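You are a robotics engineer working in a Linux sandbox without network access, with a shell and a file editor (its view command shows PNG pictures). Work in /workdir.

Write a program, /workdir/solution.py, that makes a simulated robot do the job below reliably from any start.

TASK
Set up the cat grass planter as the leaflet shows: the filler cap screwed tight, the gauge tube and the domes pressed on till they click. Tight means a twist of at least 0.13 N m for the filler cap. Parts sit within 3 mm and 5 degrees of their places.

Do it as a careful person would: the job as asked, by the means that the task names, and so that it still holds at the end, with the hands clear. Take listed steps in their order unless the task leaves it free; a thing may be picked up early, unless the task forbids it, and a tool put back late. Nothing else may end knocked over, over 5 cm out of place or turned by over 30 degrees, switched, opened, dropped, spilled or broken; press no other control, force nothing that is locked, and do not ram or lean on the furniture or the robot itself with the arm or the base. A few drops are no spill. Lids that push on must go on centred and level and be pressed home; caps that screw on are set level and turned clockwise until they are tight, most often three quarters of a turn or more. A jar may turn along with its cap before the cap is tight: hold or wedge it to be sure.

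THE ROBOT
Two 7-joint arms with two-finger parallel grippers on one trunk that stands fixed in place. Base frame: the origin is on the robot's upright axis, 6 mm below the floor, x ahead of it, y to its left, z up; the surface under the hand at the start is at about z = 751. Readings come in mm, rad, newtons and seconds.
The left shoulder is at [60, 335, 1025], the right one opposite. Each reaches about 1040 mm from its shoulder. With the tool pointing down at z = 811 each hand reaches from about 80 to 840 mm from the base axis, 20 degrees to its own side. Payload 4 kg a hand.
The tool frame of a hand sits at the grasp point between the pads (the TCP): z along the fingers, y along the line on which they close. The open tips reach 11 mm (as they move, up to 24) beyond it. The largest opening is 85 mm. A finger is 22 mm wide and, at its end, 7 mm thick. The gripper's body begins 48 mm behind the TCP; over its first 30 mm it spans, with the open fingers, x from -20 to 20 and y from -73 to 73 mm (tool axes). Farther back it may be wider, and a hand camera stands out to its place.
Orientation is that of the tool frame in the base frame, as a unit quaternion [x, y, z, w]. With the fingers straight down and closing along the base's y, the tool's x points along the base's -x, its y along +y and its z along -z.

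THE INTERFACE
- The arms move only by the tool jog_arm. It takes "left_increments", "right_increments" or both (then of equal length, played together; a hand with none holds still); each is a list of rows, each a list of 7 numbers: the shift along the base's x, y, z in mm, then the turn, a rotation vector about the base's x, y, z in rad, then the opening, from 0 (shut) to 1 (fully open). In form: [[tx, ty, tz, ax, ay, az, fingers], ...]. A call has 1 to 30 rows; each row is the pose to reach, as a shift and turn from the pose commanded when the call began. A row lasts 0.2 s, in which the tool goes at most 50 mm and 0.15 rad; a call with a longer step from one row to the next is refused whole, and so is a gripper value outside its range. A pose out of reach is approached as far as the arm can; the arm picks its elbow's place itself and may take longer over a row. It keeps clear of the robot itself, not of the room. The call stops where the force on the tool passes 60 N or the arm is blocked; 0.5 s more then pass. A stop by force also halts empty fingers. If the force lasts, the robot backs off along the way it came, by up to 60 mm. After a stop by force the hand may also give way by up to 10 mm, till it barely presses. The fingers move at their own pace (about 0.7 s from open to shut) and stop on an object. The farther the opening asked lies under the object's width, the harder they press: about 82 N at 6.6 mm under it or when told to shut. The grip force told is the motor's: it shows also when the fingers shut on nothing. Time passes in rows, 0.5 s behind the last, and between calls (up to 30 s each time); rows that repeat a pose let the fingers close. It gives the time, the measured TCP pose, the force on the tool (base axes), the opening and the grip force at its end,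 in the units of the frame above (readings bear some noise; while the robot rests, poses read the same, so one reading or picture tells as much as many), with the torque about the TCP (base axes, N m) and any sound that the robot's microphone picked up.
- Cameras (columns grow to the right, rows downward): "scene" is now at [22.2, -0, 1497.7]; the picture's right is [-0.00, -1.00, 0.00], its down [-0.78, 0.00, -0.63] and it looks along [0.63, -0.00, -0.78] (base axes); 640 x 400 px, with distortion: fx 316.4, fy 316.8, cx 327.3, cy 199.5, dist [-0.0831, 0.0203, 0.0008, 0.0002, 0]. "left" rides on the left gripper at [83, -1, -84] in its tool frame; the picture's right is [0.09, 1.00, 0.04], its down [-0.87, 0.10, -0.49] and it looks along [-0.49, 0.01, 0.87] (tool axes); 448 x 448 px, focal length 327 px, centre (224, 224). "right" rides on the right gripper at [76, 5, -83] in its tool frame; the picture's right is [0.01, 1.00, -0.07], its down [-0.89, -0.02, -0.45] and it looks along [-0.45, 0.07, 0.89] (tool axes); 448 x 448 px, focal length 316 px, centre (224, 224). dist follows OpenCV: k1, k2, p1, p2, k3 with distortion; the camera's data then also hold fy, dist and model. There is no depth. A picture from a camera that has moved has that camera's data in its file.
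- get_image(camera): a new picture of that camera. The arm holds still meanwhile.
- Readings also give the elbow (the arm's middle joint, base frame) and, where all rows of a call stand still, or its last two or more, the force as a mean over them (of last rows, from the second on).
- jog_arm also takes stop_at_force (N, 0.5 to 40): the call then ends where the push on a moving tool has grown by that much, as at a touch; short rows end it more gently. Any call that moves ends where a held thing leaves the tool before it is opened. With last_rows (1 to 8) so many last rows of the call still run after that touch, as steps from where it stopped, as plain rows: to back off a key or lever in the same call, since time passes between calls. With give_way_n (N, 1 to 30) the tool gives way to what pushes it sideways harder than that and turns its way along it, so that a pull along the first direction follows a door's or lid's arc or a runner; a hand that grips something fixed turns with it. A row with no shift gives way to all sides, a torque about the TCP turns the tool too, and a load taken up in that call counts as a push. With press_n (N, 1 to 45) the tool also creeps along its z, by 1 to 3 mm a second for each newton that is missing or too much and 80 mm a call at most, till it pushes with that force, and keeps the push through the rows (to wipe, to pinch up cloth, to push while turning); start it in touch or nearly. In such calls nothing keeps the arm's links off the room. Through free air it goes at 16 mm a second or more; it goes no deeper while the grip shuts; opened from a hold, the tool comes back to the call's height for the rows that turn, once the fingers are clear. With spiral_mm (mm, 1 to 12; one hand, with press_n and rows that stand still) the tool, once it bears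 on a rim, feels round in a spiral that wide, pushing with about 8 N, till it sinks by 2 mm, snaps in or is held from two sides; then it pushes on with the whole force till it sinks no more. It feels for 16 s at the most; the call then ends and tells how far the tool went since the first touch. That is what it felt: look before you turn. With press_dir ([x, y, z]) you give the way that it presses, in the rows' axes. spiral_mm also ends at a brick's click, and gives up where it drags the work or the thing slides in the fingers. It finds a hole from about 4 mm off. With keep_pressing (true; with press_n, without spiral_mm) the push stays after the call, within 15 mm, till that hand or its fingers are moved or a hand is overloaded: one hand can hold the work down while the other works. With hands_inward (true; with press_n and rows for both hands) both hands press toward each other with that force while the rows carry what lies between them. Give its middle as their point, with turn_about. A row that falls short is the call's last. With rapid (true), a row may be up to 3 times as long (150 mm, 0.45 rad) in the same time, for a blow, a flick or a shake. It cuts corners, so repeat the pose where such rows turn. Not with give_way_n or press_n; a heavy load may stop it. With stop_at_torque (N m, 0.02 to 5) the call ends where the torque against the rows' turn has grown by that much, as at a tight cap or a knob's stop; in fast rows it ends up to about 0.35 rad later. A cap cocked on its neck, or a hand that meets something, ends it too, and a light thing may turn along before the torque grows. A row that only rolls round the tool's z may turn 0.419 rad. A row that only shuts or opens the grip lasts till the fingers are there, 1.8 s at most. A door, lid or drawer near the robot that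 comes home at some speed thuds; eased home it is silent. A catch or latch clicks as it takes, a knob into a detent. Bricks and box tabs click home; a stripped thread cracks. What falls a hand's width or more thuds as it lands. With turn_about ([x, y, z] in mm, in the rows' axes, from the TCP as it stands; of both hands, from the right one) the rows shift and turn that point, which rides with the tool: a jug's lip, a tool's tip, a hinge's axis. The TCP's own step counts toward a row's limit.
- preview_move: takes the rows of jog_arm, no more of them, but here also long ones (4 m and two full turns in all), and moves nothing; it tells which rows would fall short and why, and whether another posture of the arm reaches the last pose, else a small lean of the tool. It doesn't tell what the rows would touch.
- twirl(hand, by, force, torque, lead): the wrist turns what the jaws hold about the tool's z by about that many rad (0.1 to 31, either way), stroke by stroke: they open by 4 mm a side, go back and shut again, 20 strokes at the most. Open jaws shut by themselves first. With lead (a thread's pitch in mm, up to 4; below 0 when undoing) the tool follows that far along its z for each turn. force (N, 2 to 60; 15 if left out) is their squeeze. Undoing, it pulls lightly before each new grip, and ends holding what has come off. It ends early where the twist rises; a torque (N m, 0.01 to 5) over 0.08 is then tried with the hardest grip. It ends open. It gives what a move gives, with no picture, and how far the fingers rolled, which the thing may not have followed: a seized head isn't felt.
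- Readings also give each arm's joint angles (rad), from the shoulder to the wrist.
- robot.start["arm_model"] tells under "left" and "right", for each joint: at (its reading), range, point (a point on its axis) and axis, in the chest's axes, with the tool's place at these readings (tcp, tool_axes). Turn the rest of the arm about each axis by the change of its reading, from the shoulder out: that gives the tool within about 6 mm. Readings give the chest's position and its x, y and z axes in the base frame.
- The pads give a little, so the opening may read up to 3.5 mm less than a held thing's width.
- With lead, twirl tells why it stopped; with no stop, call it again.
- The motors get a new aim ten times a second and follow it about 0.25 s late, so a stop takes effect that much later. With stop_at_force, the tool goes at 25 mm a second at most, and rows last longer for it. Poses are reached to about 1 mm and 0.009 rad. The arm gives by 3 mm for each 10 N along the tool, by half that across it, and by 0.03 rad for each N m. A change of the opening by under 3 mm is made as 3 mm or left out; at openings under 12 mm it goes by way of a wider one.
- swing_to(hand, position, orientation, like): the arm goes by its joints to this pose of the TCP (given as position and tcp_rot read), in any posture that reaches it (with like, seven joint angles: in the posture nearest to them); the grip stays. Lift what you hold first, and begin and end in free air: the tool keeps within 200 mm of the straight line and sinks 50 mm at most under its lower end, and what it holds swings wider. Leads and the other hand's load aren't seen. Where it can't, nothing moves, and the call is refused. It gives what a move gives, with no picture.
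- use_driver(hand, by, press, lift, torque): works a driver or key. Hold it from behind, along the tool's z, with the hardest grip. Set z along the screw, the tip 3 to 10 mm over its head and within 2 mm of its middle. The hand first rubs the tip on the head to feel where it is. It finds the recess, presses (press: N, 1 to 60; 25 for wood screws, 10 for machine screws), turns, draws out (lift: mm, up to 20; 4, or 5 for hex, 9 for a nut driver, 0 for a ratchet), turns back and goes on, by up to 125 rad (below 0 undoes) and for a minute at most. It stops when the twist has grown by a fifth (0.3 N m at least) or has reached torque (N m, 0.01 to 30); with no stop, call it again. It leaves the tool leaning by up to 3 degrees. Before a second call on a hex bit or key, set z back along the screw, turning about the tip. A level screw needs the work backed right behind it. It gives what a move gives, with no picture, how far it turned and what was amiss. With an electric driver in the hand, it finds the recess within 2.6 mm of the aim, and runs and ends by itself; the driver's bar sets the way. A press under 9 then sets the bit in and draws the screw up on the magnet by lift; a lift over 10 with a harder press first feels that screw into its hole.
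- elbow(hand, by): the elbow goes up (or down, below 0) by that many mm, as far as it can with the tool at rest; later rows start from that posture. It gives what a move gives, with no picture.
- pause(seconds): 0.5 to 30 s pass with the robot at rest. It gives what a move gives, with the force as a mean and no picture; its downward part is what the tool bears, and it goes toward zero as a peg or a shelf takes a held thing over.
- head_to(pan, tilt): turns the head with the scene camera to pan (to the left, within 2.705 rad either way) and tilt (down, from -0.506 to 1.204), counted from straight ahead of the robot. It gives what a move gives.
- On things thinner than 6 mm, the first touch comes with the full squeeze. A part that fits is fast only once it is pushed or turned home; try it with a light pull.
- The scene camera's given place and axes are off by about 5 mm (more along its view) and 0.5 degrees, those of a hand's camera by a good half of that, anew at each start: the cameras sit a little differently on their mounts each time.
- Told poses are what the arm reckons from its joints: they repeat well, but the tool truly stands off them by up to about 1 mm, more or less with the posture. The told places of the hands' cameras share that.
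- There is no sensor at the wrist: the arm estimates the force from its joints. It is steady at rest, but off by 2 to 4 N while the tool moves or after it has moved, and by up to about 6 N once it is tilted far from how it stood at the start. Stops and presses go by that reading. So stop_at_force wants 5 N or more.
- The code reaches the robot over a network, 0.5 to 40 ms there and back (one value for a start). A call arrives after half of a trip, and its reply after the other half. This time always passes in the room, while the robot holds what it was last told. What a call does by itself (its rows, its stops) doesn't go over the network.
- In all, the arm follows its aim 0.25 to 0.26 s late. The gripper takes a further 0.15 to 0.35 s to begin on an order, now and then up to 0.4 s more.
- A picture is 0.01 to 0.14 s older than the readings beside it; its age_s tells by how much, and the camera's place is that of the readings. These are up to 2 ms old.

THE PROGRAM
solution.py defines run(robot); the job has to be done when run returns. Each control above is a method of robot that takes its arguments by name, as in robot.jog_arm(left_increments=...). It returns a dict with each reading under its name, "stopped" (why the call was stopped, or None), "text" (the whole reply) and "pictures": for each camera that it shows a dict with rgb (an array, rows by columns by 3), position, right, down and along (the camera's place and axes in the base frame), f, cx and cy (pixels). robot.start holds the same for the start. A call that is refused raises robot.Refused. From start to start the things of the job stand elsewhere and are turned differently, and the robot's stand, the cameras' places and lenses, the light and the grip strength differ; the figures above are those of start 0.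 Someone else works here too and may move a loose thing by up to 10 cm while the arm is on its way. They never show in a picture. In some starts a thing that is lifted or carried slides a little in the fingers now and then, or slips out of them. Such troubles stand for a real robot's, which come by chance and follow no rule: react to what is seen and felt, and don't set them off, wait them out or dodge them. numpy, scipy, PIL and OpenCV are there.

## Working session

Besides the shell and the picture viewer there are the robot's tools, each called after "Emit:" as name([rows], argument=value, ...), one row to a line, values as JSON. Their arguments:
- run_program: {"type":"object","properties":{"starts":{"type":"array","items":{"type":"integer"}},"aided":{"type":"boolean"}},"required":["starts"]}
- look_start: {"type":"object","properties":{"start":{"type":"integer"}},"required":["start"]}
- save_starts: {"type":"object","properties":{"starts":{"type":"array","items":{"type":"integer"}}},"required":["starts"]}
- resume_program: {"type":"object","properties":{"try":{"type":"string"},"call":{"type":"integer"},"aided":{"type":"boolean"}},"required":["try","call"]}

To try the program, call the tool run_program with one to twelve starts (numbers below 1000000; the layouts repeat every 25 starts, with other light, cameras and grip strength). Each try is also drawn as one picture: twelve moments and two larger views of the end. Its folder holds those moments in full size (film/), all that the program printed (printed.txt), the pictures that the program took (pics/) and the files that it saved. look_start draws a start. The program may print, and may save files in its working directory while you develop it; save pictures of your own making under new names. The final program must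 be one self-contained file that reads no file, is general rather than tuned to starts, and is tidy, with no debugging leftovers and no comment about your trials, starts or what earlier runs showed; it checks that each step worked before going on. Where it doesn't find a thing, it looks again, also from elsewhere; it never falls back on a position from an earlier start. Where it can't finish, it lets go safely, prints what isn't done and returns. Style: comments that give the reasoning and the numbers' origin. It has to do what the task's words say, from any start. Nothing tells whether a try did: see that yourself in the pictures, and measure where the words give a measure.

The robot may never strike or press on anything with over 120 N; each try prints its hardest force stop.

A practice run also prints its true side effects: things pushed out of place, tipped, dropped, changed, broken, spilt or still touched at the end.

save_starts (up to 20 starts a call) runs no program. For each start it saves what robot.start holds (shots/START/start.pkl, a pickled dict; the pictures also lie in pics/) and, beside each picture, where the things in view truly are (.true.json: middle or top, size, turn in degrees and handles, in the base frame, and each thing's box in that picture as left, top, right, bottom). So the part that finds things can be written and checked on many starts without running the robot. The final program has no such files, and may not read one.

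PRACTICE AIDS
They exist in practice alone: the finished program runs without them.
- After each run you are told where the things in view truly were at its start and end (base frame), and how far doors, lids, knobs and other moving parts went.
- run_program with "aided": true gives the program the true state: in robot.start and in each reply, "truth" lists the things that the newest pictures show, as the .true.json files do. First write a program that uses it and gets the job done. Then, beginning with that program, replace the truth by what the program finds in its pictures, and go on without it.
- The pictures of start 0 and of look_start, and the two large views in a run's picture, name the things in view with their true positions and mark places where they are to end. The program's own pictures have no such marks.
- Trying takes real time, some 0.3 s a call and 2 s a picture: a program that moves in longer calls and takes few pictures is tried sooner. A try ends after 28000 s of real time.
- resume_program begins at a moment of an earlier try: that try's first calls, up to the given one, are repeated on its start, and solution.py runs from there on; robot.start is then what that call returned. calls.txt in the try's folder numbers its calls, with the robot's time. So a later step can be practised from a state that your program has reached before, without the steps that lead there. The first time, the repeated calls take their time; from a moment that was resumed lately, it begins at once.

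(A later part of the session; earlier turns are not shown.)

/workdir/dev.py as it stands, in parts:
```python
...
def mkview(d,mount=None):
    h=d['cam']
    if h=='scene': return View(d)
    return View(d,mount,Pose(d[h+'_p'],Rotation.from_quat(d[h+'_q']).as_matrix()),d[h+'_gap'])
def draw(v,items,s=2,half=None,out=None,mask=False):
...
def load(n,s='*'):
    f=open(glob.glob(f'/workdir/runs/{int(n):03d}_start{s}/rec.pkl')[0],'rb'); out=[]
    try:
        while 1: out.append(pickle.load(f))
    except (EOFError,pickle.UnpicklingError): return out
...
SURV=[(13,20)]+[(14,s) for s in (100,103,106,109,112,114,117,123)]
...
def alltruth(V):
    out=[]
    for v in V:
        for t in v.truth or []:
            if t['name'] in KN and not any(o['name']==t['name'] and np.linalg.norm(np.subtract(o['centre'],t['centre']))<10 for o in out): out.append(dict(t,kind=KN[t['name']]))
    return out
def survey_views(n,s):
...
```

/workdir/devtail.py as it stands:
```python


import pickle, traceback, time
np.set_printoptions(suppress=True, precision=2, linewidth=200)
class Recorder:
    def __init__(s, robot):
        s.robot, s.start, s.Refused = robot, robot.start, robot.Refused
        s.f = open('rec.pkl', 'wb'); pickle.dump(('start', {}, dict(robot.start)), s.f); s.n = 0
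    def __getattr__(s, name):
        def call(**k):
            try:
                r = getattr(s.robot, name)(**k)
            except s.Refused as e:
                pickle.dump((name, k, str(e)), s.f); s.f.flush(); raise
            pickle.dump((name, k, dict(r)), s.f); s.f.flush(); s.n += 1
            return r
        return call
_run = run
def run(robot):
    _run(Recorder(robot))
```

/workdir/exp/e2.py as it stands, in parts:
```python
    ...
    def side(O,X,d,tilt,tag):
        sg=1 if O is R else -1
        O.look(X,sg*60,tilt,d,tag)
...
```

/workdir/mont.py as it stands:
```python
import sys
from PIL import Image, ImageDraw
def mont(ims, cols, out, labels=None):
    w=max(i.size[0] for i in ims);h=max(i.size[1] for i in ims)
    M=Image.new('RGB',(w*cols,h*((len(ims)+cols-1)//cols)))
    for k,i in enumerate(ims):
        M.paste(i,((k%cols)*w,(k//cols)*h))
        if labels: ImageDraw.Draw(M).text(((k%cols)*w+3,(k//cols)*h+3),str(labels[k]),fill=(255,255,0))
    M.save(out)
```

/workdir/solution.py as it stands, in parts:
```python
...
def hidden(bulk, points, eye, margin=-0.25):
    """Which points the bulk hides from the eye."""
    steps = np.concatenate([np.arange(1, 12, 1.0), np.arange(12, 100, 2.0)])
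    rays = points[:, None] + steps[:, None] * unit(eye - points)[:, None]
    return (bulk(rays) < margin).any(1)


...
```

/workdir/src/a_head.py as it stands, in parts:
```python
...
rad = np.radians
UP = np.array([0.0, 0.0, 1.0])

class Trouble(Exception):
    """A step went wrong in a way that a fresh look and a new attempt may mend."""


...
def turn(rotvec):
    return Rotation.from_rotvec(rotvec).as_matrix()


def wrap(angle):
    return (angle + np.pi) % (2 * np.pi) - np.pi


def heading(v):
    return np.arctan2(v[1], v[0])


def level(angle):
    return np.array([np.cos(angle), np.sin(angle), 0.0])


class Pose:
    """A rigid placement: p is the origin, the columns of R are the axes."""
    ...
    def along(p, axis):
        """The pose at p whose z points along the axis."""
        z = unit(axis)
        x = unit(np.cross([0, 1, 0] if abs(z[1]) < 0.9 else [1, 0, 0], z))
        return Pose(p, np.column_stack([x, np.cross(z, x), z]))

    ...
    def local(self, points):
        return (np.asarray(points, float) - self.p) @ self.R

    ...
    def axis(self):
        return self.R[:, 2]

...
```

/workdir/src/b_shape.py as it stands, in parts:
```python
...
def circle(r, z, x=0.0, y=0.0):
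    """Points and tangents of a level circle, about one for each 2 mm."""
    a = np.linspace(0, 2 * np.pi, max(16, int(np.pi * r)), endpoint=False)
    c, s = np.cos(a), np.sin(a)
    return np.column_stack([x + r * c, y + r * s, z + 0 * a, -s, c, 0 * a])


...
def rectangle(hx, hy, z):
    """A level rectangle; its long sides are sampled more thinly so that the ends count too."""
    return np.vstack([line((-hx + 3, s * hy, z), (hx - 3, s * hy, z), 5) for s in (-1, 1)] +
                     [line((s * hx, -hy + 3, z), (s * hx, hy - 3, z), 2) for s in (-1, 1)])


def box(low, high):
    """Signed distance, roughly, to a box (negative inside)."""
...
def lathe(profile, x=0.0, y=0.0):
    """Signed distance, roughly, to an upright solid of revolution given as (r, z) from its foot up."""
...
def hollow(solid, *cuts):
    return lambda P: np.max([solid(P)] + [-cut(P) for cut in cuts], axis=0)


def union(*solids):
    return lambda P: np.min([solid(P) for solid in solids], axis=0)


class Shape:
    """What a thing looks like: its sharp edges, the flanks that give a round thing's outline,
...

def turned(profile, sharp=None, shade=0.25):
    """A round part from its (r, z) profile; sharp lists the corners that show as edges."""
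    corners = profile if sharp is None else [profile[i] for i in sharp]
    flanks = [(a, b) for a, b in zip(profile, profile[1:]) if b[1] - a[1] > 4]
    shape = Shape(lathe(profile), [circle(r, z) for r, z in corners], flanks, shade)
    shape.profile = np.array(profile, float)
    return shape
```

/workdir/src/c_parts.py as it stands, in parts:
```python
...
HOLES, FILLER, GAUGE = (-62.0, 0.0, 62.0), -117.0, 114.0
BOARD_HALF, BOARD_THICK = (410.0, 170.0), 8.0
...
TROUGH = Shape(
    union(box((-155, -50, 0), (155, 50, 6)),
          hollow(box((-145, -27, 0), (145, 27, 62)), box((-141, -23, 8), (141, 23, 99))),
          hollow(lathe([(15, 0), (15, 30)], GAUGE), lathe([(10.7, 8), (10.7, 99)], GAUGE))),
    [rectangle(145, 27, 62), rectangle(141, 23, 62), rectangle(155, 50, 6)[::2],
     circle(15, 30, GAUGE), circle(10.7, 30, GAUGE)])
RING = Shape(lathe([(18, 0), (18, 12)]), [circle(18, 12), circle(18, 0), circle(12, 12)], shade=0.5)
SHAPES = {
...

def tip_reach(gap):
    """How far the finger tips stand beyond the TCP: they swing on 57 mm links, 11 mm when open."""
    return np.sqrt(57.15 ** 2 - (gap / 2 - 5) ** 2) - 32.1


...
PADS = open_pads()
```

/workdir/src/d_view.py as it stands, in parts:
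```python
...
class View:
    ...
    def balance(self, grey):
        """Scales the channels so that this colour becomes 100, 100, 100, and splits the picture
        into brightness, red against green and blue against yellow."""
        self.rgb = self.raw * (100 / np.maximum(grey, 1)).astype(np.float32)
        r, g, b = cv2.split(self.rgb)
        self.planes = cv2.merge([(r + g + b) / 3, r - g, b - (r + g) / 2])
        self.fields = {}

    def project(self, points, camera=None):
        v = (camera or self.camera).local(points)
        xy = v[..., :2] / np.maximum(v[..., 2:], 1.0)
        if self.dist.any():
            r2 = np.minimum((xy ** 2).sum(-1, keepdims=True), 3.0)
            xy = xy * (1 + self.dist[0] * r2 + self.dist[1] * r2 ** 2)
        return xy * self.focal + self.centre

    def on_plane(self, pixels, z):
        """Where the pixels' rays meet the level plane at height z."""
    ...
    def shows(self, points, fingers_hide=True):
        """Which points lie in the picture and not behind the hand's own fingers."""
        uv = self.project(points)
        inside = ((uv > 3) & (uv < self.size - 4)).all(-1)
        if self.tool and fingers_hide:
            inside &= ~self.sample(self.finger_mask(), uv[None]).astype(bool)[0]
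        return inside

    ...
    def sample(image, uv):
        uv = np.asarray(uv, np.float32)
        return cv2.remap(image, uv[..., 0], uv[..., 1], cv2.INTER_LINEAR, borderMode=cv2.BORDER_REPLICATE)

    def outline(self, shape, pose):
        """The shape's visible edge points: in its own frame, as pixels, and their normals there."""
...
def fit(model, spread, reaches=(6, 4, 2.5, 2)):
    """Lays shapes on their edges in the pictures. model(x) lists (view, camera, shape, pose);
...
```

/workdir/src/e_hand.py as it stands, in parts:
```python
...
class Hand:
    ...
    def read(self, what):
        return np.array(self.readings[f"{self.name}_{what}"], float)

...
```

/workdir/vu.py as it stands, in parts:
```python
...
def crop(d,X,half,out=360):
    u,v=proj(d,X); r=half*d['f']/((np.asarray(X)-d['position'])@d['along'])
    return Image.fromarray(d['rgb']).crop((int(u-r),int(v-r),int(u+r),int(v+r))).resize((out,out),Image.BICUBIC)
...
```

```bash
cd /workdir && python3 - <<'EOF'
s=open('src/b_shape.py').read()
s=s[:s.index('\n\ndef turned(')]
s+='''

class Round(Shape):
    """A round part from its (r, z) profile. sharp lists the corners that show as edges, bore is the
    radius of an opening on top, and slope the rise of its axis when it lies on its side."""

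    def __init__(self, profile, sharp, bore=None, slope=0.0, shade=0.25):
        self.profile, self.slope = np.array(profile, float), rad(slope)
        self.radius, self.height = self.profile.max(0)
        edges = [circle(*profile[i]) for i in sharp] + ([circle(bore, self.height)] if bore else [])
        super().__init__(lathe(profile), edges, [(a, b) for a, b in zip(profile, profile[1:]) if b[1] - a[1] > 4], shade)
        self.skin = np.vstack([circle(self.radius_at(z) - 2.5, z)[::5, :3] for z in np.linspace(3, self.height - 2, 5)])

    def radius_at(self, z):
        return np.interp(z, *self.profile.T[::-1])

    def resting(self, axis):
        """Its pose with this axis, with its middle over the origin and its lowest point at z = 0."""
        r, z = self.profile.T
        foot = np.max(r * np.hypot(*axis[:2]) - z * axis[2])
        return Pose.along([*(-axis[:2] * self.height / 2), foot], axis)

    def lying(self, yaw):
        return self.resting(np.cos(self.slope) * level(yaw) + np.sin(self.slope) * UP)
'''
open('src/b_shape.py','w').write(s)
s=open('src/c_parts.py').read()
a=s.index('RING = Shape'); b=s.index('def tip_reach')
s=s[:a]+'''RINGS = union(*[lathe([(r, 0), (r, 12)], x, y) for x, y, r in
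                ((210, -50, 18), (280, -50, 18), (350, -50, 18), (210, -125, 16))])      # fixed to the board
DECK = Shape(
    union(hollow(box((-145, -27, 6), (145, 27, 18.4)), *[lathe([(18.5, -9), (18.5, 30)], x) for x in HOLES]),
          lathe([(11.5, 18), (11.5, 29.5)], FILLER), lathe([(10, 18), (10, 27)], GAUGE)),
    [rectangle(145, 27, 18.4), circle(11.5, 29.5, FILLER), circle(7.5, 29.5, FILLER),
     circle(10, 27, GAUGE), circle(7, 27, GAUGE)] + [circle(18.5, 18.4, x) for x in HOLES], shade=0.7)
FLOAT = Round([(10, 0), (10, 20), (6, 20), (6, 80)], sharp=(0, 1, 3), slope=-3)
CAP = Round([(15.8, 0), (15.8, 18)], sharp=(0, 1))
TUBE = Round([(13, 0), (13, 36.5)], sharp=(0, 1))
POT = Round([(15.5, 0), (17.7, 40), (22, 40), (22, 53), (19, 53), (19, 59)], sharp=(0, 2, 3, 5), bore=15, slope=9)
PELLET = Round([(11, 0), (13.4, 38), (13.4, 66)], sharp=(0, 2), slope=2, shade=0.5)
DOME = Round([(22, 0), (22, 32), (19, 35)], sharp=(0, 1))

# Hue (degrees), saturation and value, lowest and highest, where the board's grey is 100. The
# ranges are wide, as the colours vary; they only tell where it is worth looking for an outline.
TINTS = {
    FLOAT: [((-35, 0.5, 35), (26, 1, 999))],
    CAP: [((195, 0.3, 50), (250, 1, 999))],
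    TUBE: [((160, 0.09, 45), (235, 0.48, 999))],
    POT: [((8, 0.45, 35), (72, 1, 999)), ((90, 0.27, 12), (165, 1, 999))],
    PELLET: [((0, 0.28, 12), (52, 1, 120))],
    DOME: [((55, 0.06, 50), (175, 0.42, 999))],
}


'''+s[b:]
open('src/c_parts.py','w').write(s)
s=open('src/d_view.py').read()
s=s.replace('''    def project(self, points, camera=None):''','''    def tinted(self, shape):
        """1 where the picture has a colour that this part may have."""
        if shape not in self.fields:
            inside = [((self.hsv >= low) & (self.hsv <= high)).all(-1) for low, high in TINTS[shape]]
            self.fields[shape] = np.any(inside, axis=0).astype(np.float32)
        return self.fields[shape]

    def project(self, points, camera=None):''')
s=s.replace('''        self.fields = {}
''','''        self.hsv = cv2.cvtColor(self.rgb, cv2.COLOR_RGB2HSV)
        self.hsv[..., 0] = (self.hsv[..., 0] + 60) % 360 - 60
        self.fields = {}
''')
open('src/d_view.py','w').write(s)
open('src/a_head.py','a').write('''

def grid(xs, ys, zs=(0.0,)):
    return np.stack(np.meshgrid(xs, ys, zs), -1).reshape(-1, 3).astype(float)
''')
EOF
cat > src/f_find.py <<'EOF'


# ---------------------------------------------------------------- finding things

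def middle(shape, pose):
    return pose(UP * shape.height / 2)


def beyond_board(trough, points):
    """How far the points lie outside the board's edge (negative on the board)."""
    return (np.abs(trough.local(points)[..., :2]) - BOARD_HALF).max(-1)


def floor_at(trough, points):
    return trough.p[2] - BOARD_THICK * (beyond_board(trough, points) > 0)


def in_sight(view, shape, pose):
    return view.shows(pose(shape.skin)).mean() > 0.75


def likeness(view, shape, pose):
    """How much the picture looks like this part at this pose, by outline and by colour, 0 to 1."""
    skin = pose(shape.skin)
    skin = skin[view.shows(skin)]
    if len(skin) < 3:
        return 0.0
    tint = view.sample(view.tinted(shape), view.project(skin)[None]).mean()
    return float(view.score(shape, pose, np.zeros((1, 3)))[0] * min(1.0, tint / 0.6))


def suggest(view, trough, shape, rests):
    """Poses, likeliest first, at which the picture may show the part in one of these rest poses."""
    tinted = view.tinted(shape)
    pixels = 2 * np.argwhere(cv2.blur(tinted, (15, 15))[::2, ::2] > 0.15)[:, ::-1]
    tile = pixels // 64 @ [1, 100]
    found = []
    for rest in rests:
        up = middle(shape, rest)[2]
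        floor = floor_at(trough, view.on_plane(pixels, trough.p[2] + up))
        spots = view.on_plane(pixels, floor[:, None] + up) - UP * up
        for t in np.unique(tile):
            near = spots[(tile == t) & (beyond_board(trough, spots) < 250)]
            if len(near):
                near = near[view.sample(tinted, view.project(rest(shape.skin) + near[:, None])).mean(1) > 0.45]
            if len(near):
                centre = near.mean(0)
                score = view.score(shape, rest.moved(centre), near - centre)
                found.append((score.max(), rest.moved(near[score.argmax()])))
    return [pose for score, pose in sorted(found, key=lambda f: -f[0]) if score > 0.4]


def settle(views, trough, shape, pose):
    """Fits a loose round part to the views that show it; returns its pose and its likeness.
    It stays flat on what it rests on, unless it hangs over the board's edge."""
    views = [view for view in views if in_sight(view, shape, pose)]
    if not views:
        return pose, 0.0
    hanging = -7 < beyond_board(trough, middle(shape, pose)) < shape.radius
    height, lean = (4, rad(12)) if hanging else (0.5, rad(0.3))
    spin = rad(10) * np.sin(pose.lean) + 1e-4

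    def model(x):
        moved = pose.moved(x[:3], x[3:], middle(shape, pose))
        return [(view, view.camera, shape, moved) for view in views]
    pose = model(fit(model, [4, 4, height, lean, lean, spin], (5, 3, 2))[0])[0][3]
    return pose, np.mean(sorted(likeness(view, shape, pose) for view in views)[-2:])
EOF
cat > t8.py <<'EOF'
from dev import *
import time,sys
SH=dict(float=FLOAT,cap=CAP,tube=TUBE,pot=POT,pellet=PELLET,dome=DOME)
for n,s in SURV:
    V,T=survey_views(n,s); TR=alltruth(V); t0=time.time(); print('start',s)
    W=[V[i] for i in(0,1,2,5,6,7)]
    for k,sh in SH.items():
        rests=[sh.resting(UP)]+([sh.lying(a) for a in rad(np.arange(0,180,15))] if k=='tube' else [])
        F=[]
        for v in W:
            tried=[]
            for p in suggest(v,T,sh,rests)[:12]:
                if any(np.linalg.norm(middle(sh,p)-middle(sh,q))<10 and abs(p.axis@q.axis)>.8 for q in tried+[f[0] for f in F]): continue
                tried.append(p); F.append(settle(W,T,sh,p))
        F.sort(key=lambda f:-f[1]); G=[]
        for p,q in F:
            if all(np.linalg.norm(middle(sh,p)-middle(sh,o))>sh.radius*1.6 for o,_ in G): G.append((p,q))
        o=[];nf=0
        for p,q in G:
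            m=middle(sh,p); t=min(TR,key=lambda t:np.linalg.norm(m-t['centre'])); d=np.linalg.norm(m-t['centre'])
            if t['kind']==k and d<8: o.append(f"{q:.2f}(e{d:.1f}"+(f" L{np.degrees(p.lean):.0f}/{t['tilt']}" if t['tilt'] or p.lean>.03 else '')+')')
            elif nf<2 and q>.3: o.append(f"FALSE {q:.2f} {t['kind']}@{d:.0f}"); nf+=1
        print('   ',k,*o)
    print('   ',round(time.time()-t0,1),'s')
EOF
python3 t8.py
```

```text
start 20
    float 0.85(e2.3)
    cap 0.91(e2.3 L21/22)
    tube 0.60(e2.9 L90/90)
    pot 0.95(e0.2) 0.94(e0.9) 0.91(e0.4) FALSE 0.45 deck@19 FALSE 0.41 deck@118
    pellet 0.90(e2.7) 0.87(e2.4) 0.87(e1.0) FALSE 0.74 pot@3 FALSE 0.66 pot@4
    dome 0.63(e2.6) 0.57(e2.0 L3/0) FALSE 0.56 pot@15 0.45(e2.9 L3/15)
    3.0 s
start 100
    float 0.74(e3.2)
    cap 0.97(e0.9)
    tube 0.58(e1.1 L90/90) FALSE 0.36 cap@17
    pot 0.93(e1.3) 0.93(e1.7) 0.91(e1.8) FALSE 0.45 float@50 FALSE 0.41 deck@52
    pellet 0.92(e1.7) 0.91(e1.7) 0.89(e1.6) FALSE 0.60 pot@2 FALSE 0.58 pot@3
    dome 0.69(e3.2) FALSE 0.62 pot@13 0.62(e3.1) 0.53(e2.1)
    3.0 s
start 103
    float 0.81(e5.2)
    cap 0.96(e1.4)
    tube 0.56(e2.7 L90/90) FALSE 0.42 cap@9
    pot 0.96(e1.0) FALSE 0.94 pot@10 0.91(e0.9) FALSE 0.40 deck@80
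    pellet 0.88(e2.1) 0.85(e2.7) FALSE 0.79 pot@4 0.76(e1.8) FALSE 0.45 pot@4
    dome 0.60(e1.5) 0.55(e3.4) 0.53(e1.3)
    3.1 s
start 106
    float 0.84(e2.4)
    cap 0.94(e1.8)
    tube 0.60(e2.0 L90/90) FALSE 0.37 cap@8
    pot 0.92(e1.2) 0.92(e1.5) 0.92(e1.2) FALSE 0.54 deck@16 FALSE 0.48 deck@63
    pellet 0.93(e2.3) 0.91(e1.6) 0.86(e0.9) FALSE 0.66 pot@3 FALSE 0.66 pot@3
    dome FALSE 0.62 pot@13 0.59(e3.7) 0.57(e3.1) 0.54(e1.7)
    3.1 s
start 109
    float 0.84(e0.3)
    cap 0.93(e1.2)
    tube 0.54(e1.1 L90/90) FALSE 0.31 cap@10
    pot 0.96(e1.3) 0.93(e1.7) 0.93(e2.9) FALSE 0.52 deck@63 FALSE 0.46 pellet@61
    pellet 0.93(e0.7) 0.90(e1.1) 0.89(e0.8) FALSE 0.66 pot@3 FALSE 0.60 pot@6
    dome 0.66(e1.9) 0.63(e2.2) 0.60(e2.2)
    2.9 s
start 112
    float 0.79(e3.7) FALSE 0.37 float@250 FALSE 0.32 float@235
    cap 0.96(e2.0)
    tube 0.65(e1.5) FALSE 0.41 cap@13
    pot 0.95(e1.7) 0.92(e1.4) 0.86(e1.9)
    pellet 0.92(e1.3) 0.92(e1.2) 0.91(e1.0) FALSE 0.82 pot@3 FALSE 0.80 pot@4
    dome 0.66(e4.3 L2/0) 0.60(e2.1) 0.58(e1.8) FALSE 0.48 pot@13
    2.8 s
start 114
    float 0.82(e1.0) FALSE 0.42 dome@257
    cap 0.96(e1.0)
    tube 0.59(e0.9 L90/90) FALSE 0.36 cap@9
    pot 0.95(e0.9) 0.94(e0.7) 0.86(e0.4) FALSE 0.55 deck@55 FALSE 0.54 deck@18
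    pellet 0.92(e0.7) 0.87(e0.8) 0.80(e0.9) FALSE 0.69 pot@3 FALSE 0.61 pot@6
    dome 0.65(e3.9 L5/0) 0.65(e2.2) 0.64(e4.3 L4/14)
    3.0 s
start 117
    float 0.81(e0.5) FALSE 0.60 dome@278 FALSE 0.55 dome@275
    cap 0.95(e0.5)
    tube 0.61(e0.9 L90/90) FALSE 0.36 cap@12
    pot 0.96(e0.8) 0.94(e0.9) 0.91(e0.8) FALSE 0.53 deck@18 FALSE 0.51 deck@59
    pellet 0.92(e1.8) 0.88(e1.4) 0.86(e1.1) FALSE 0.79 pot@3 FALSE 0.72 pot@3
    dome FALSE 0.73 pot@16 0.69(e3.1 L6/12) 0.64(e1.6) 0.64(e1.3)
    2.6 s
start 123
    float 0.86(e1.5)
    cap 0.94(e1.8)
    tube FALSE 0.60 cap@8 0.54(e2.8 L90/90)
    pot 0.92(e1.8) 0.86(e0.8) 0.83(e1.3) FALSE 0.49 deck@59 FALSE 0.42 float@74
    pellet 0.93(e1.2) 0.92(e1.5) 0.89(e1.7) FALSE 0.76 pot@5 FALSE 0.58 pot@6
    dome FALSE 0.87 pot@14 FALSE 0.73 dome@10 0.62(e1.3) 0.55(e2.6)
    2.6 s
```

```bash
cd /workdir && cat >> dev.py <<'EOF'
M0={'left':Pose([-0.84,-0.88,2.71],turn(rad([-0.29,0.4,-0.1]))),'right':Pose([-1.89,2.38,4.83],turn(rad([-0.16,0.1,0.07])))}
T0=Pose([659.7,31.9,759],turn(UP*rad(-92.1)))
def oldviews(n):
    V=[]
    for d in pickle.load(open(f'/workdir/runs/{n:03d}_start0/log.pkl','rb')):
        v=mkview(d,M0.get(d['cam'])); v.tag,v.cam,v.truth=d['tag'],d['cam'],d['truth']
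        P=T0(grid(np.arange(-390,391,10.),np.arange(-150,151,10.))); P=P[v.shows(P)]
        if len(P)>20:
            c=v.sample(v.raw,v.project(P)[None])[0]; c=c[np.ptp(c,axis=1)<.25*c.max(1)]
            if len(c): v.balance(np.median(c,0))
        V.append(v)
    return V
def vivid(v,k=2.5):
    import copy; w=copy.copy(v); g=v.rgb.mean(-1,keepdims=True); w.raw=(g+(v.rgb-g)*k)*1.2; return w
EOF
cat > t9.py <<'EOF'
from dev import *
V=oldviews(6); ims=[]
for idx,p in [(range(34,38),(529,426,759)),(range(53,58),(646,-362,759))]:
    W=[V[i] for i in idx]; P=Pose(p)
    if idx[0]==34 and not in_sight(W[0],DOME,P): P=Pose((711,409,759))
    for v in W[:4]:
        u=v.project(P([0,0,18])); h=45*v.focal[0]/np.linalg.norm(P.p-v.camera.p)
        for it in ([],[(DOME,P)]): ims.append(draw(vivid(v),it,s=3).crop(tuple((3*np.r_[u-h,u+h]).astype(int))).resize((300,300)))
mont(ims,4,'pics/a.png')
EOF
python3 t9.py
```

```text
(no output)
```

View /workdir/pics/a.png

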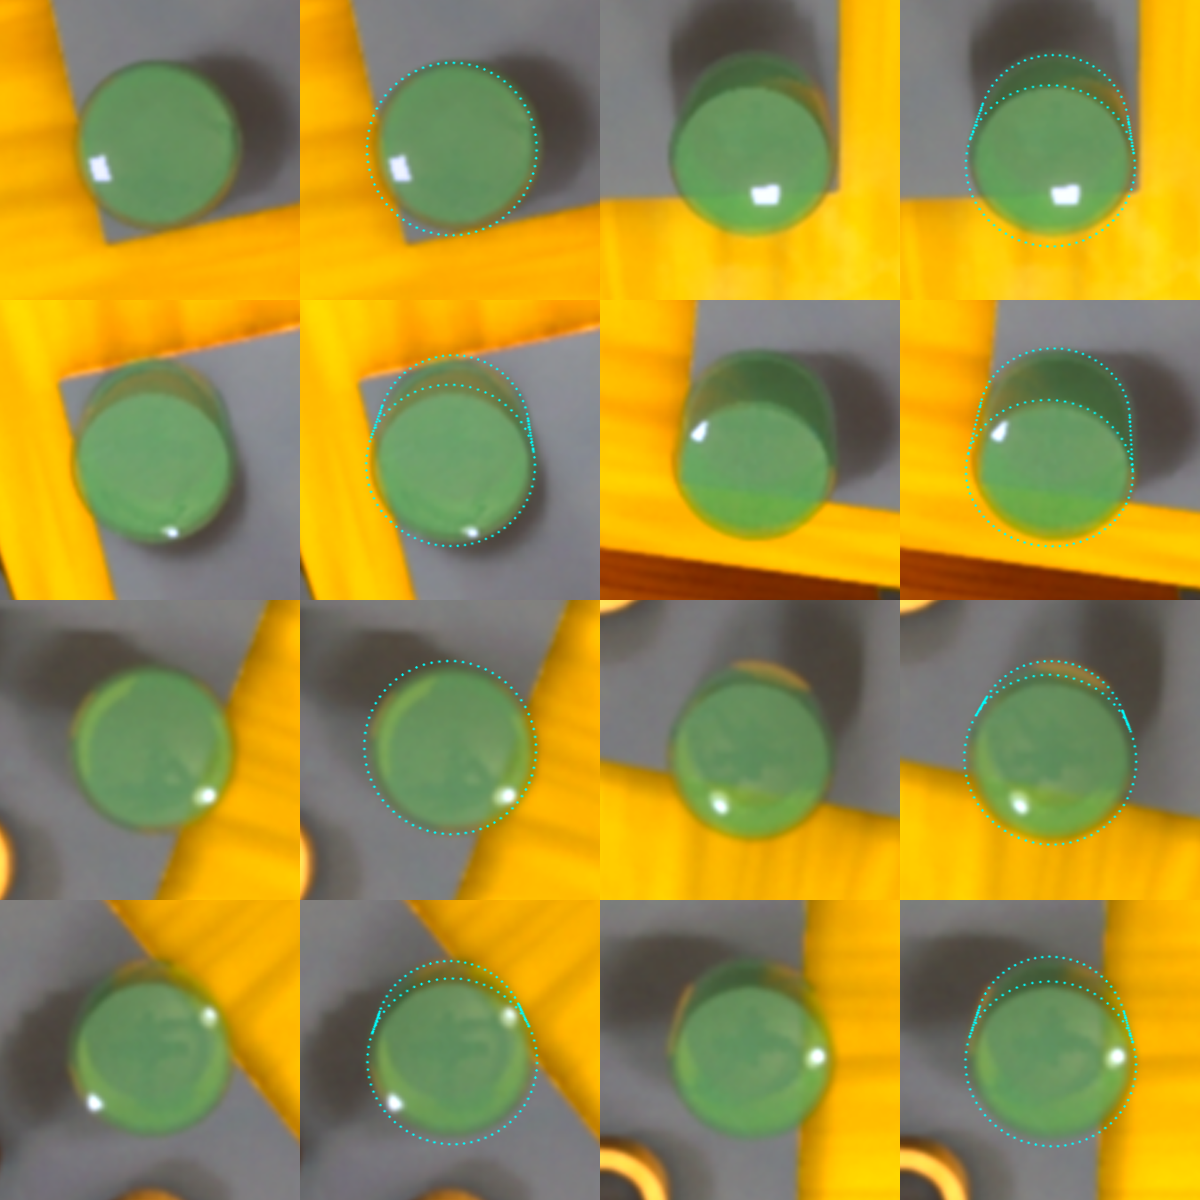

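```bash
cd /workdir && cat > t9.py <<'EOF'
from dev import *
V=oldviews(6)
def calib(name,sh,places,circles,flank):
    E=[]
    for r,z,own in circles:
        c=circle(*own); s=Shape(sh.bulk,[c],shade=sh.shade); E.append((s,r,z,own))
    F=Shape(sh.bulk,[np.zeros((0,6))],[flank],sh.shade)
    WW=[[v for v in V[1:] if in_sight(v,sh,Pose(p)) and np.linalg.norm(v.camera.p-p)<330] for p in places]
    n=len(E)
    def model(x):
        o=[]
        for k,(p,W) in enumerate(zip(places,WW)):
            P=Pose(np.add(p,[*x[2*n+1+2*k:][:2],0]))
            for v in W:
                for j,(s,r,z,own) in enumerate(E):
                    f=(r+x[2*j])/own[0]; o.append((v,v.camera,s,P*Pose([0,0,z+x[2*j+1]-own[1]],np.diag([f,f,1]))))
                f=1+x[2*n]/flank[0][0]; o.append((v,v.camera,F,P*Pose([0,0,0],np.diag([f,f,1]))))
        return o
    x,q=fit(model,[1.5,3]*n+[1]+[2]*2*len(places),(4,3,3,2,2))
    q=np.reshape(q,(-1,n+1)).mean(0)
    print(name,[len(w) for w in WW],[(round(r+x[2*j],1).item(),round(z+x[2*j+1],1).item(),q[j].round(2).item()) for j,(s,r,z,o) in enumerate(E)],'flank',round(x[2*n],1),q[-1].round(2),x[2*n+1:])
calib('dome',DOME,[(529,426,759),(646,-362,759),(711,409,759)],[(22,0,(22,0)),(20,31,(22,32))],((22,0),(22,30)))
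calib('cap',CAP,[(575,328,759)],[(15.8,0,(15.8,0)),(15.8,18,(15.8,18))],((15.8,0),(15.8,18)))
calib('float',FLOAT,[(497,163,759)],[(10,0,(10,0)),(10,20,(10,20)),(6,80,(6,80))],((6,20),(6,80)))
calib('pellet',PELLET,[(677,-172,759),(658,-295,759),(539,-324,759)],[(11,0,(11,0)),(13.4,66,(13.4,66))],((13.4,38),(13.4,66)))
calib('pot',POT,[(521,217,759),(678,333,759),(533,302,759)],[(15.5,0,(15.5,0)),(22,40,(22,40)),(22,53,(22,53)),(19,59,(19,59)),(15,59,(15,59))],((15.5,0),(17.7,40)))
EOF
python3 t9.py
```

```text
dome [7, 12, 0] [(21.6, -0.5, 0.37), (20.3, 31.0, 0.55)] flank -0.6 0.38 [-0.27 -0.79  0.25 -0.36  0.    0.  ]
cap [10] [(15.2, 0.0, 0.66), (15.7, 16.8, 0.75)] flank -0.4 0.5 [ 0.66 -0.67]
float [13] [(9.7, 1.7, 0.52), (10.1, 18.3, 0.91), (6.0, 77.4, 0.68)] flank -0.0 0.71 [ 0.2  -0.69]
pellet [11, 12, 12] [(11.3, 1.9, 0.55), (13.8, 65.5, 0.6)] flank 0.2 0.75 [ 0.12  0.18 -0.32 -0.32 -0.2   0.07]
pot [15, 2, 11] [(15.2, 1.8, 0.72), (22.0, 40.2, 0.69), (22.0, 53.4, 0.7), (19.4, 58.9, 0.52), (14.5, 58.8, 0.81)] flank -0.3 0.45 [ 0.19 -0.55 -0.36 -0.15  0.01 -0.75]
```

```bash
cd /workdir && python3 - <<'EOF'
s=open('src/c_parts.py').read()
a=s.index('FLOAT = Round'); b=s.index('# Hue (degrees)')
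s=s[:a]+'''FLOAT = Round([(9.7, 0), (10, 18.3), (6, 20), (6, 77.5), (4, 80)], sharp=(0, 1, 3), slope=-3)
CAP = Round([(15.3, 0), (15.7, 17), (14, 18)], sharp=(0, 1))
TUBE = Round([(12.8, 0), (12.8, 36.5)], sharp=(0, 1))
POT = Round([(15.2, 0), (17.5, 40), (22, 40.2), (22, 53.4), (19.4, 53.5), (19.4, 59)],
            sharp=(0, 2, 3, 5), bore=14.5, slope=9)
PELLET = Round([(11.2, 0), (13.6, 38), (13.7, 65.5)], sharp=(0, 2), slope=2, shade=0.5)
DOME = Round([(21.6, 0), (21.4, 29), (20.3, 31), (8, 35)], sharp=(0, 2))

'''+s[b:]
open('src/c_parts.py','w').write(s)
EOF
cat > t9.py <<'EOF'
from dev import *
ims=[];lab=[]
for n,tag in[(6,'tube'),(9,'tube'),(10,'flipped')]:
  for v in oldviews(n):
    if v.tag==tag:
        t=[t for t in v.truth or [] if 'tube' in t['name']]; c=np.array(t[0]['centre'] if t else (662,-227,772))
        u=v.project(c); h=34*v.focal[0]/np.linalg.norm(c-v.camera.p)
        ims.append(draw(vivid(v,2),[],s=3).crop(tuple((3*np.r_[u-h,u+h]).astype(int))).resize((280,280))); lab.append(str((v.camera.p-c).round()))
mont(ims,4,'pics/a.png',lab)
EOF
python3 t9.py
```

```text
(no output)
```

View /workdir/pics/a.png

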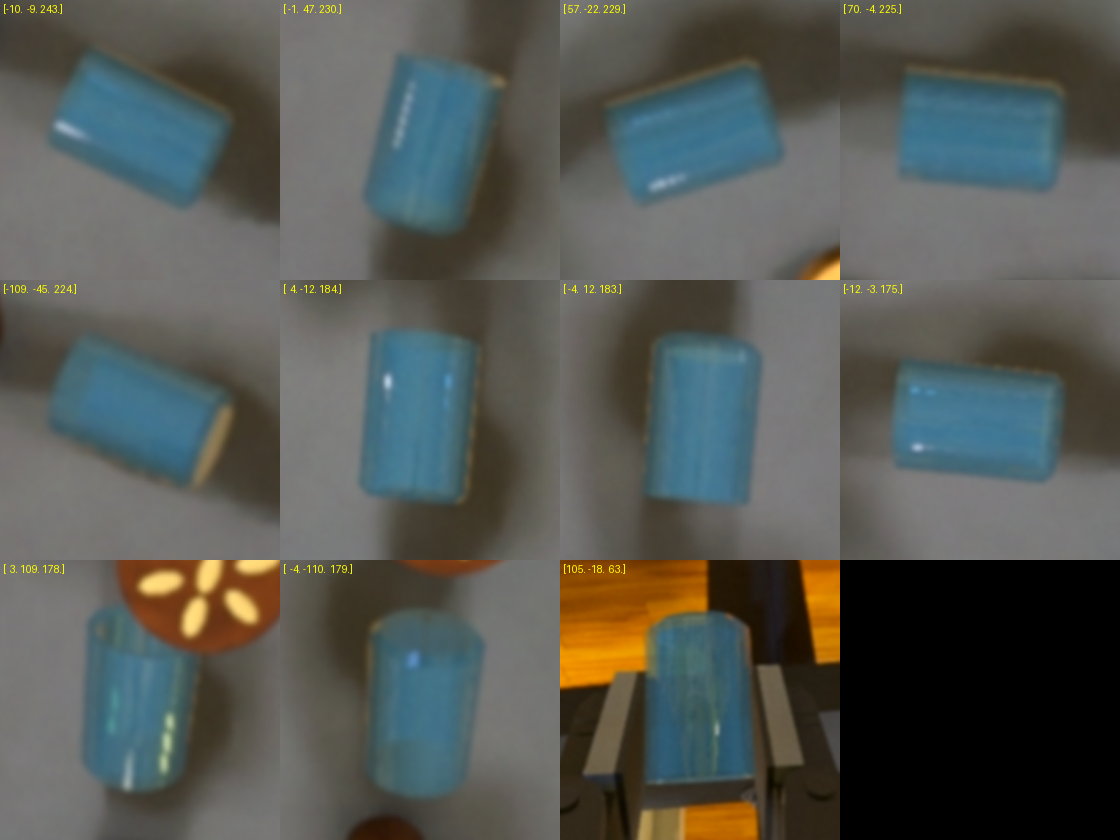

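```bash
cd /workdir
cat >> src/f_find.py <<'EOF'


def sweep(view, shapes, centre, shifts, count):
    """The likeliest level poses of something long, tried at every shift and heading."""
    yaws = rad(np.arange(-180, 0, 3))
    score = np.array([sum(view.score(shape, Pose(centre, turn(UP * yaw)), shifts, 1.5) for shape in shapes) for yaw in yaws])
    for _ in range(count):
        a, i = np.unravel_index(score.argmax(), score.shape)
        yield Pose(centre + shifts[i], turn(UP * yaws[a]))
        score[:, np.linalg.norm(shifts - shifts[i], axis=1) < 20] = 0


def fit_level(views, shapes, pose, spread, reaches=(5, 3, 2)):
    """Fits x, y, z and heading; returns the pose and the share of its edges that was found."""
    def model(x):
        moved = pose.moved(x[:3], UP * x[3])
        return [(view, view.camera, shape, moved) for view in views for shape in shapes]
    x, found = fit(model, spread, reaches)
    return pose.moved(x[:3], UP * x[3]), np.mean(found)


def either_way(views, shape, pose, spread):
    """Fits something that looks nearly the same end for end, whichever way suits better."""
    return max((fit_level(views, [shape], pose.moved(0, UP * yaw), spread) for yaw in (0, np.pi)), key=lambda f: f[1])


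def balance_on_board(view, trough):
    """Takes the board's grey as neutral, which removes the camera's colour cast and exposure."""
    points = trough(grid(np.arange(-395, 400, 10), np.arange(-155, 160, 10)))
    points = points[view.shows(points)]
    if len(points) > 20:
        colours = view.sample(view.raw, view.project(points)[None])[0] + 1
        alike = np.abs(np.log(colours[:, None] / colours[::10])).max(-1) < 0.12
        pale = np.ptp(colours[::10], axis=1) < 0.3 * colours[::10].max(1)
        dark = colours[::10].mean(1) < 165
        view.balance(np.median(colours[alike[:, (alike.sum(0) * (0.05 + pale * dark)).argmax()]], 0))
EOF
cat > src/g_bench.py <<'EOF'


# ---------------------------------------------------------------- what lies where

# How many of each there are, and the likeness from which one is believed; clutter stays below it.
# Plain ones come first, so that a pot's inside or shadow isn't taken for a pellet or a dome.
KIT = {DECK: (1, 0.5), POT: (3, 0.62), CAP: (1, 0.6), FLOAT: (1, 0.6), PELLET: (3, 0.62), TUBE: (1, 0.42), DOME: (3, 0.42)}


class Thing:
    """A part of the kit. One that wasn't there at the last look is no longer sure, but is still
    kept clear of, until it turns up elsewhere."""

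    def __init__(self, shape, pose, hue=0.0):
        self.shape, self.pose, self.hue = shape, pose, hue
        self.sure, self.seat, self.held = True, None, False

    @property
    def middle(self):
        return middle(self.shape, self.pose)


class Bench:
    """The trough on its board, and the parts seen so far."""

    def __init__(self, trough):
        self.trough, self.things = trough, []

    def loose(self, shape):
        return [t for t in self.things if t.shape is shape and not t.seat and not t.held]

    def missing(self, shape):
        return KIT[shape][0] - sum(t.sure for t in self.things if t.shape is shape)

    def top(self):
        """The height of the tallest thing; a standing float counts even before it is seen."""
        return max([self.trough.p[2] + FLOAT.height] +
                   [t.pose(UP * t.shape.height)[2] for t in self.things if not t.held])

    def clearance(self, points, ignore=(), fixtures=True):
        """How near the points come to any part, and to the trough and the board's rings."""
        points = points[points[:, 2] < self.top() + 15]
        if not len(points):
            return 99.0
        solids = [(t.shape.bulk, t.pose, t.shape.radius + t.shape.height) for t in self.things
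                  if t not in ignore and not t.held]
        solids += [(TROUGH.bulk, self.trough, 180), (RINGS, self.trough, 380)] * fixtures
        nearest = 99.0
        for bulk, pose, size in solids:
            near = points[np.abs(points - pose.p).max(1) < size + 15]
            nearest = bulk(pose.local(near)).min(initial=nearest)
        return nearest

    def update(self, views):
        """Checks the known parts against the pictures, then seeks those that are missing."""
        for shape, (_, enough) in KIT.items():
            for thing in self.loose(shape):
                clear = [view for view in views if in_sight(view, shape, thing.pose) and not self.screened(view, thing)]
                if clear:
                    pose, quality = self.refine(clear, shape, thing.pose)
                    thing.sure = quality > enough
                    thing.pose = pose if thing.sure else thing.pose
        for shape in KIT:
            if self.missing(shape):
                self.seek(views, shape)

    def screened(self, view, thing):
        """Whether other things hide much of this one."""
        points = thing.pose(thing.shape.skin)
        others = [(t.shape, t.pose) for t in self.things if t is not thing and t.sure and
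                  np.linalg.norm(t.middle - thing.middle) < 110 + t.shape.radius] + [(TROUGH, self.trough)]
        return np.any([hidden(shape.bulk, pose.local(points), pose.local(view.camera.p))
                       for shape, pose in others], axis=0).mean() > 0.3

    def refine(self, views, shape, pose):
        if shape is DECK:
            return fit_level(views, [DECK], pose, [3, 3, 0.5, rad(2)])
        return settle(views, self.trough, shape, pose)

    def vacant(self, shape, pose):
        """Whether nothing known is where this part would be."""
        point = middle(shape, pose)
        if (np.abs(self.trough.local(point)[:2]) < (145, 27)).all():
            return False
        for t in self.things:
            at = t.pose.local(point)
            inside = (np.abs(at[:2]) < (145, 27)).all() if t.shape is DECK else t.shape.bulk(at) < min(shape.radius, 14) - 4
            if inside and t.sure and not t.held:
                return False
        return True

    def candidates(self, views, shape, rests):
        """Fitted poses of a round part with their likeness."""
        tried, found = [], []
        for view in views:
            for pose in [p for p in suggest(view, self.trough, shape, rests)[:60] if self.vacant(shape, p)][:12]:
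                if not any(np.linalg.norm(pose.p - p.p) < 8 and pose.axis @ p.axis > 0.9 for p in tried):
                    tried.append(pose)
                    found.append(self.refine(views, shape, pose))
        return found

    def deck_candidates(self, views):
        found = []
        for view in views:
            spots = view.on_plane(grid(np.arange(60, 390, 4), np.arange(20, 330, 4))[:, :2], self.trough.p[2] + 18) - UP * 18
            spots = spots[(beyond_board(self.trough, spots) < 30) & (np.abs(self.trough.local(spots)[:, :2]) > (170, 70)).any(1)]
            if len(spots) and not any(quality > 0.65 for _, quality in found):
                centre = view.on_plane(np.array([224, 140]), self.trough.p[2])
                found += [either_way([view], DECK, pose, [3, 3, 0.5, rad(2)])
                          for pose in sweep(view, [DECK], centre, spots - centre, 2) if view.shows(pose(DECK.skin)).mean() > 0.9]
        return found

    def seek(self, views, shape):
        """Adds what it can find of the missing parts of this shape."""
        if shape is DECK:
            found = self.deck_candidates(views)
        else:
            rests = [shape.resting(UP)] + [shape.lying(yaw) for yaw in rad(np.arange(0, 360, 20))]
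            found = self.candidates(views, shape, rests)
        for pose, quality in sorted(found, key=lambda f: -f[1]):
            if quality > KIT[shape][1] and self.missing(shape) and self.vacant(shape, pose):
                thing = Thing(shape, pose, self.hue(views, pose) if shape is POT else 0.0)
                gone = [t for t in self.loose(shape) if not t.sure]
                if gone:
                    self.things.remove(min(gone, key=lambda t: np.linalg.norm(t.middle - thing.middle) + 20 * abs(t.hue - thing.hue)))
                self.things.append(thing)
                log("found", NAMES[shape], thing.middle, f"lean {np.degrees(pose.lean):.0f} q {quality:.2f} hue {thing.hue:.0f}")

    @staticmethod
    def hue(views, pose):
        collar = pose(circle(17, 54)[:, :3])
        return np.median([view.sample(view.hsv, np.round(view.project(collar))[None])[0, :, 0]
                          for view in views if in_sight(view, POT, pose)] or 0)
EOF
python3 - <<'EOF'
s=open('/workdir/src/c_parts.py').read()
s=s.replace("FLOAT = Round(","DECK.radius, DECK.height, DECK.skin = 148.0, 30.0, grid(np.linspace(-135, 135, 10), (-22, 22), (15,))\nFLOAT = Round(")
s=s.replace("# Hue (degrees)",'NAMES = {DECK: "deck", FLOAT: "float", CAP: "cap", TUBE: "tube", POT: "pot", PELLET: "pellet", DOME: "dome"}  # DEV\n\n# Hue (degrees)')
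open('/workdir/src/c_parts.py','w').write(s)
s=open('/workdir/src/a_head.py').read()
s=s.replace("class Trouble","def log(*a): print(' ', *a)  # DEV\nclass Trouble")
open('/workdir/src/a_head.py','w').write(s)
s=open('/workdir/src/f_find.py').read()
s=s.replace("view.shows(pose(shape.skin)).mean() > 0.75","view.shows(pose(shape.skin)).mean() > (0.3 if shape is DECK else 0.75)")
open('/workdir/src/f_find.py','w').write(s)
EOF
cat > t8.py <<'EOF'
from dev import *
import dev,time,sys
dev.log=lambda *a:0
for n,s in SURV:
    V,T=survey_views(n,s); TR=alltruth(V); t0=time.time()
    W=[V[i] for i in(2,7,0,1,5,6)]
    for v in W: balance_on_board(v,T)
    B=Bench(T); tt=[]
    for sh in KIT: t0=time.time(); B.seek(W,sh); tt.append(round(time.time()-t0,1))
    o=[]
    for th in B.things:
        m=th.middle; t=min(TR,key=lambda t:np.linalg.norm(m-t['centre'])); d=np.linalg.norm(m-t['centre'])
        o.append(f"{NAMES[th.shape]}{'' if t['kind']==NAMES[th.shape] else ' WRONG'} {d:.1f}"+(f" L{np.degrees(th.pose.lean):.0f}/{t['tilt']}" if t['tilt'] or th.pose.lean>.03 else '')+(f" h{th.hue:.0f}" if th.hue else '')+(f" yaw {np.degrees(wrap(heading(th.pose.R[:,0])-rad(t['yaw']))):.1f}" if th.shape is DECK else ''))
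    print(s,len(o),tt,', '.join(o))
EOF
python3 t8.py
```

```text
20 13 [1.1, 19.0, 0.3, 0.2, 11.4, 0.2, 0.7] deck 0.7 yaw 0.4, pot 0.5 h54, pot 1.0 h32, pot 0.4 h125, cap 2.7 L6/22, float 2.3, pellet 2.7, pellet 1.0, pellet 2.5, tube 2.7 L90/90, dome 1.8, dome 3.9 L14/15, dome 1.1
100 13 [1.0, 15.4, 0.2, 8.7, 10.0, 0.3, 0.8] deck 1.1 yaw -0.1, pot 1.2 h49, pot 1.6 h27, pot 1.7 h120, cap 1.0, float 1.5, pellet 2.0, pellet 1.9, pellet 1.9, tube 1.3 L90/90, dome 2.0, dome 2.5, dome 1.7
103 13 [0.9, 21.1, 0.1, 2.0, 10.6, 0.2, 0.7] deck 1.0 yaw -0.5, pot 1.1 h31, pot 9.6 h117, pot 0.9 h54, cap 1.4, float 3.3, pellet 2.3, pellet 2.8, pellet 2.1, tube 2.5 L90/90, dome 0.8, dome 0.9, dome 2.9
106 13 [1.0, 20.4, 0.1, 7.1, 10.0, 0.3, 0.9] deck 1.5 yaw -0.6, pot 1.1 h123, pot 1.5 h33, pot 1.3 h55, cap 1.7, float 2.3, pellet 2.4, pellet 1.9, pellet 0.9, tube 2.0 L90/90, dome 2.5, dome 1.8, dome 1.2
109 13 [1.1, 23.2, 0.2, 4.5, 6.7, 0.2, 1.2] deck 1.6 yaw -0.1, pot 1.4 h48, pot 1.8 h24, pot 2.6 h117, cap 1.4, float 0.2, pellet 1.0, pellet 1.0, pellet 1.2, tube 0.9 L90/90, dome 1.8, dome 0.6, dome 1.7
112 13 [0.9, 15.7, 0.2, 4.7, 10.5, 0.1, 0.8] deck 1.0 yaw -0.0, pot 1.6 h48, pot 1.4 h21, pot 1.9 h114, cap 1.9, float 2.0, pellet 1.4, pellet 1.5, pellet 1.2, tube 1.4, dome 4.6, dome 1.0, dome 1.8
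114 13 [0.9, 21.6, 0.3, 4.5, 8.1, 0.2, 0.7] deck 0.9 yaw -0.0, pot 0.8 h51, pot 0.7 h27, pot 0.6 h118, cap 0.9, float 1.0, pellet 0.9, pellet 1.0, pellet 1.1, tube 0.9 L90/90, dome 0.3 L2/0, dome 1.2, dome 1.1 L13/14
117 13 [0.9, 19.8, 0.2, 4.1, 7.3, 0.2, 1.2] deck 0.4 yaw -0.2, pot 0.8 h33, pot 1.0 h56, pot 1.0 h128, cap 0.6, float 0.4, pellet 1.9, pellet 1.6, pellet 1.3, tube 1.0 L90/90, dome 5.1 L0/12, dome 0.6, dome 0.7
123 13 [0.9, 18.6, 0.2, 1.1, 13.5, 0.2, 0.8] deck 1.6 yaw 0.4, pot 1.8 h55, pot 0.9 h32, pot 1.5 h121, cap 1.7, float 1.5, pellet 1.3, pellet 1.5, pellet 1.8, tube 2.7 L90/90, dome 6.1 L0/12, dome 1.4, dome 1.0
```

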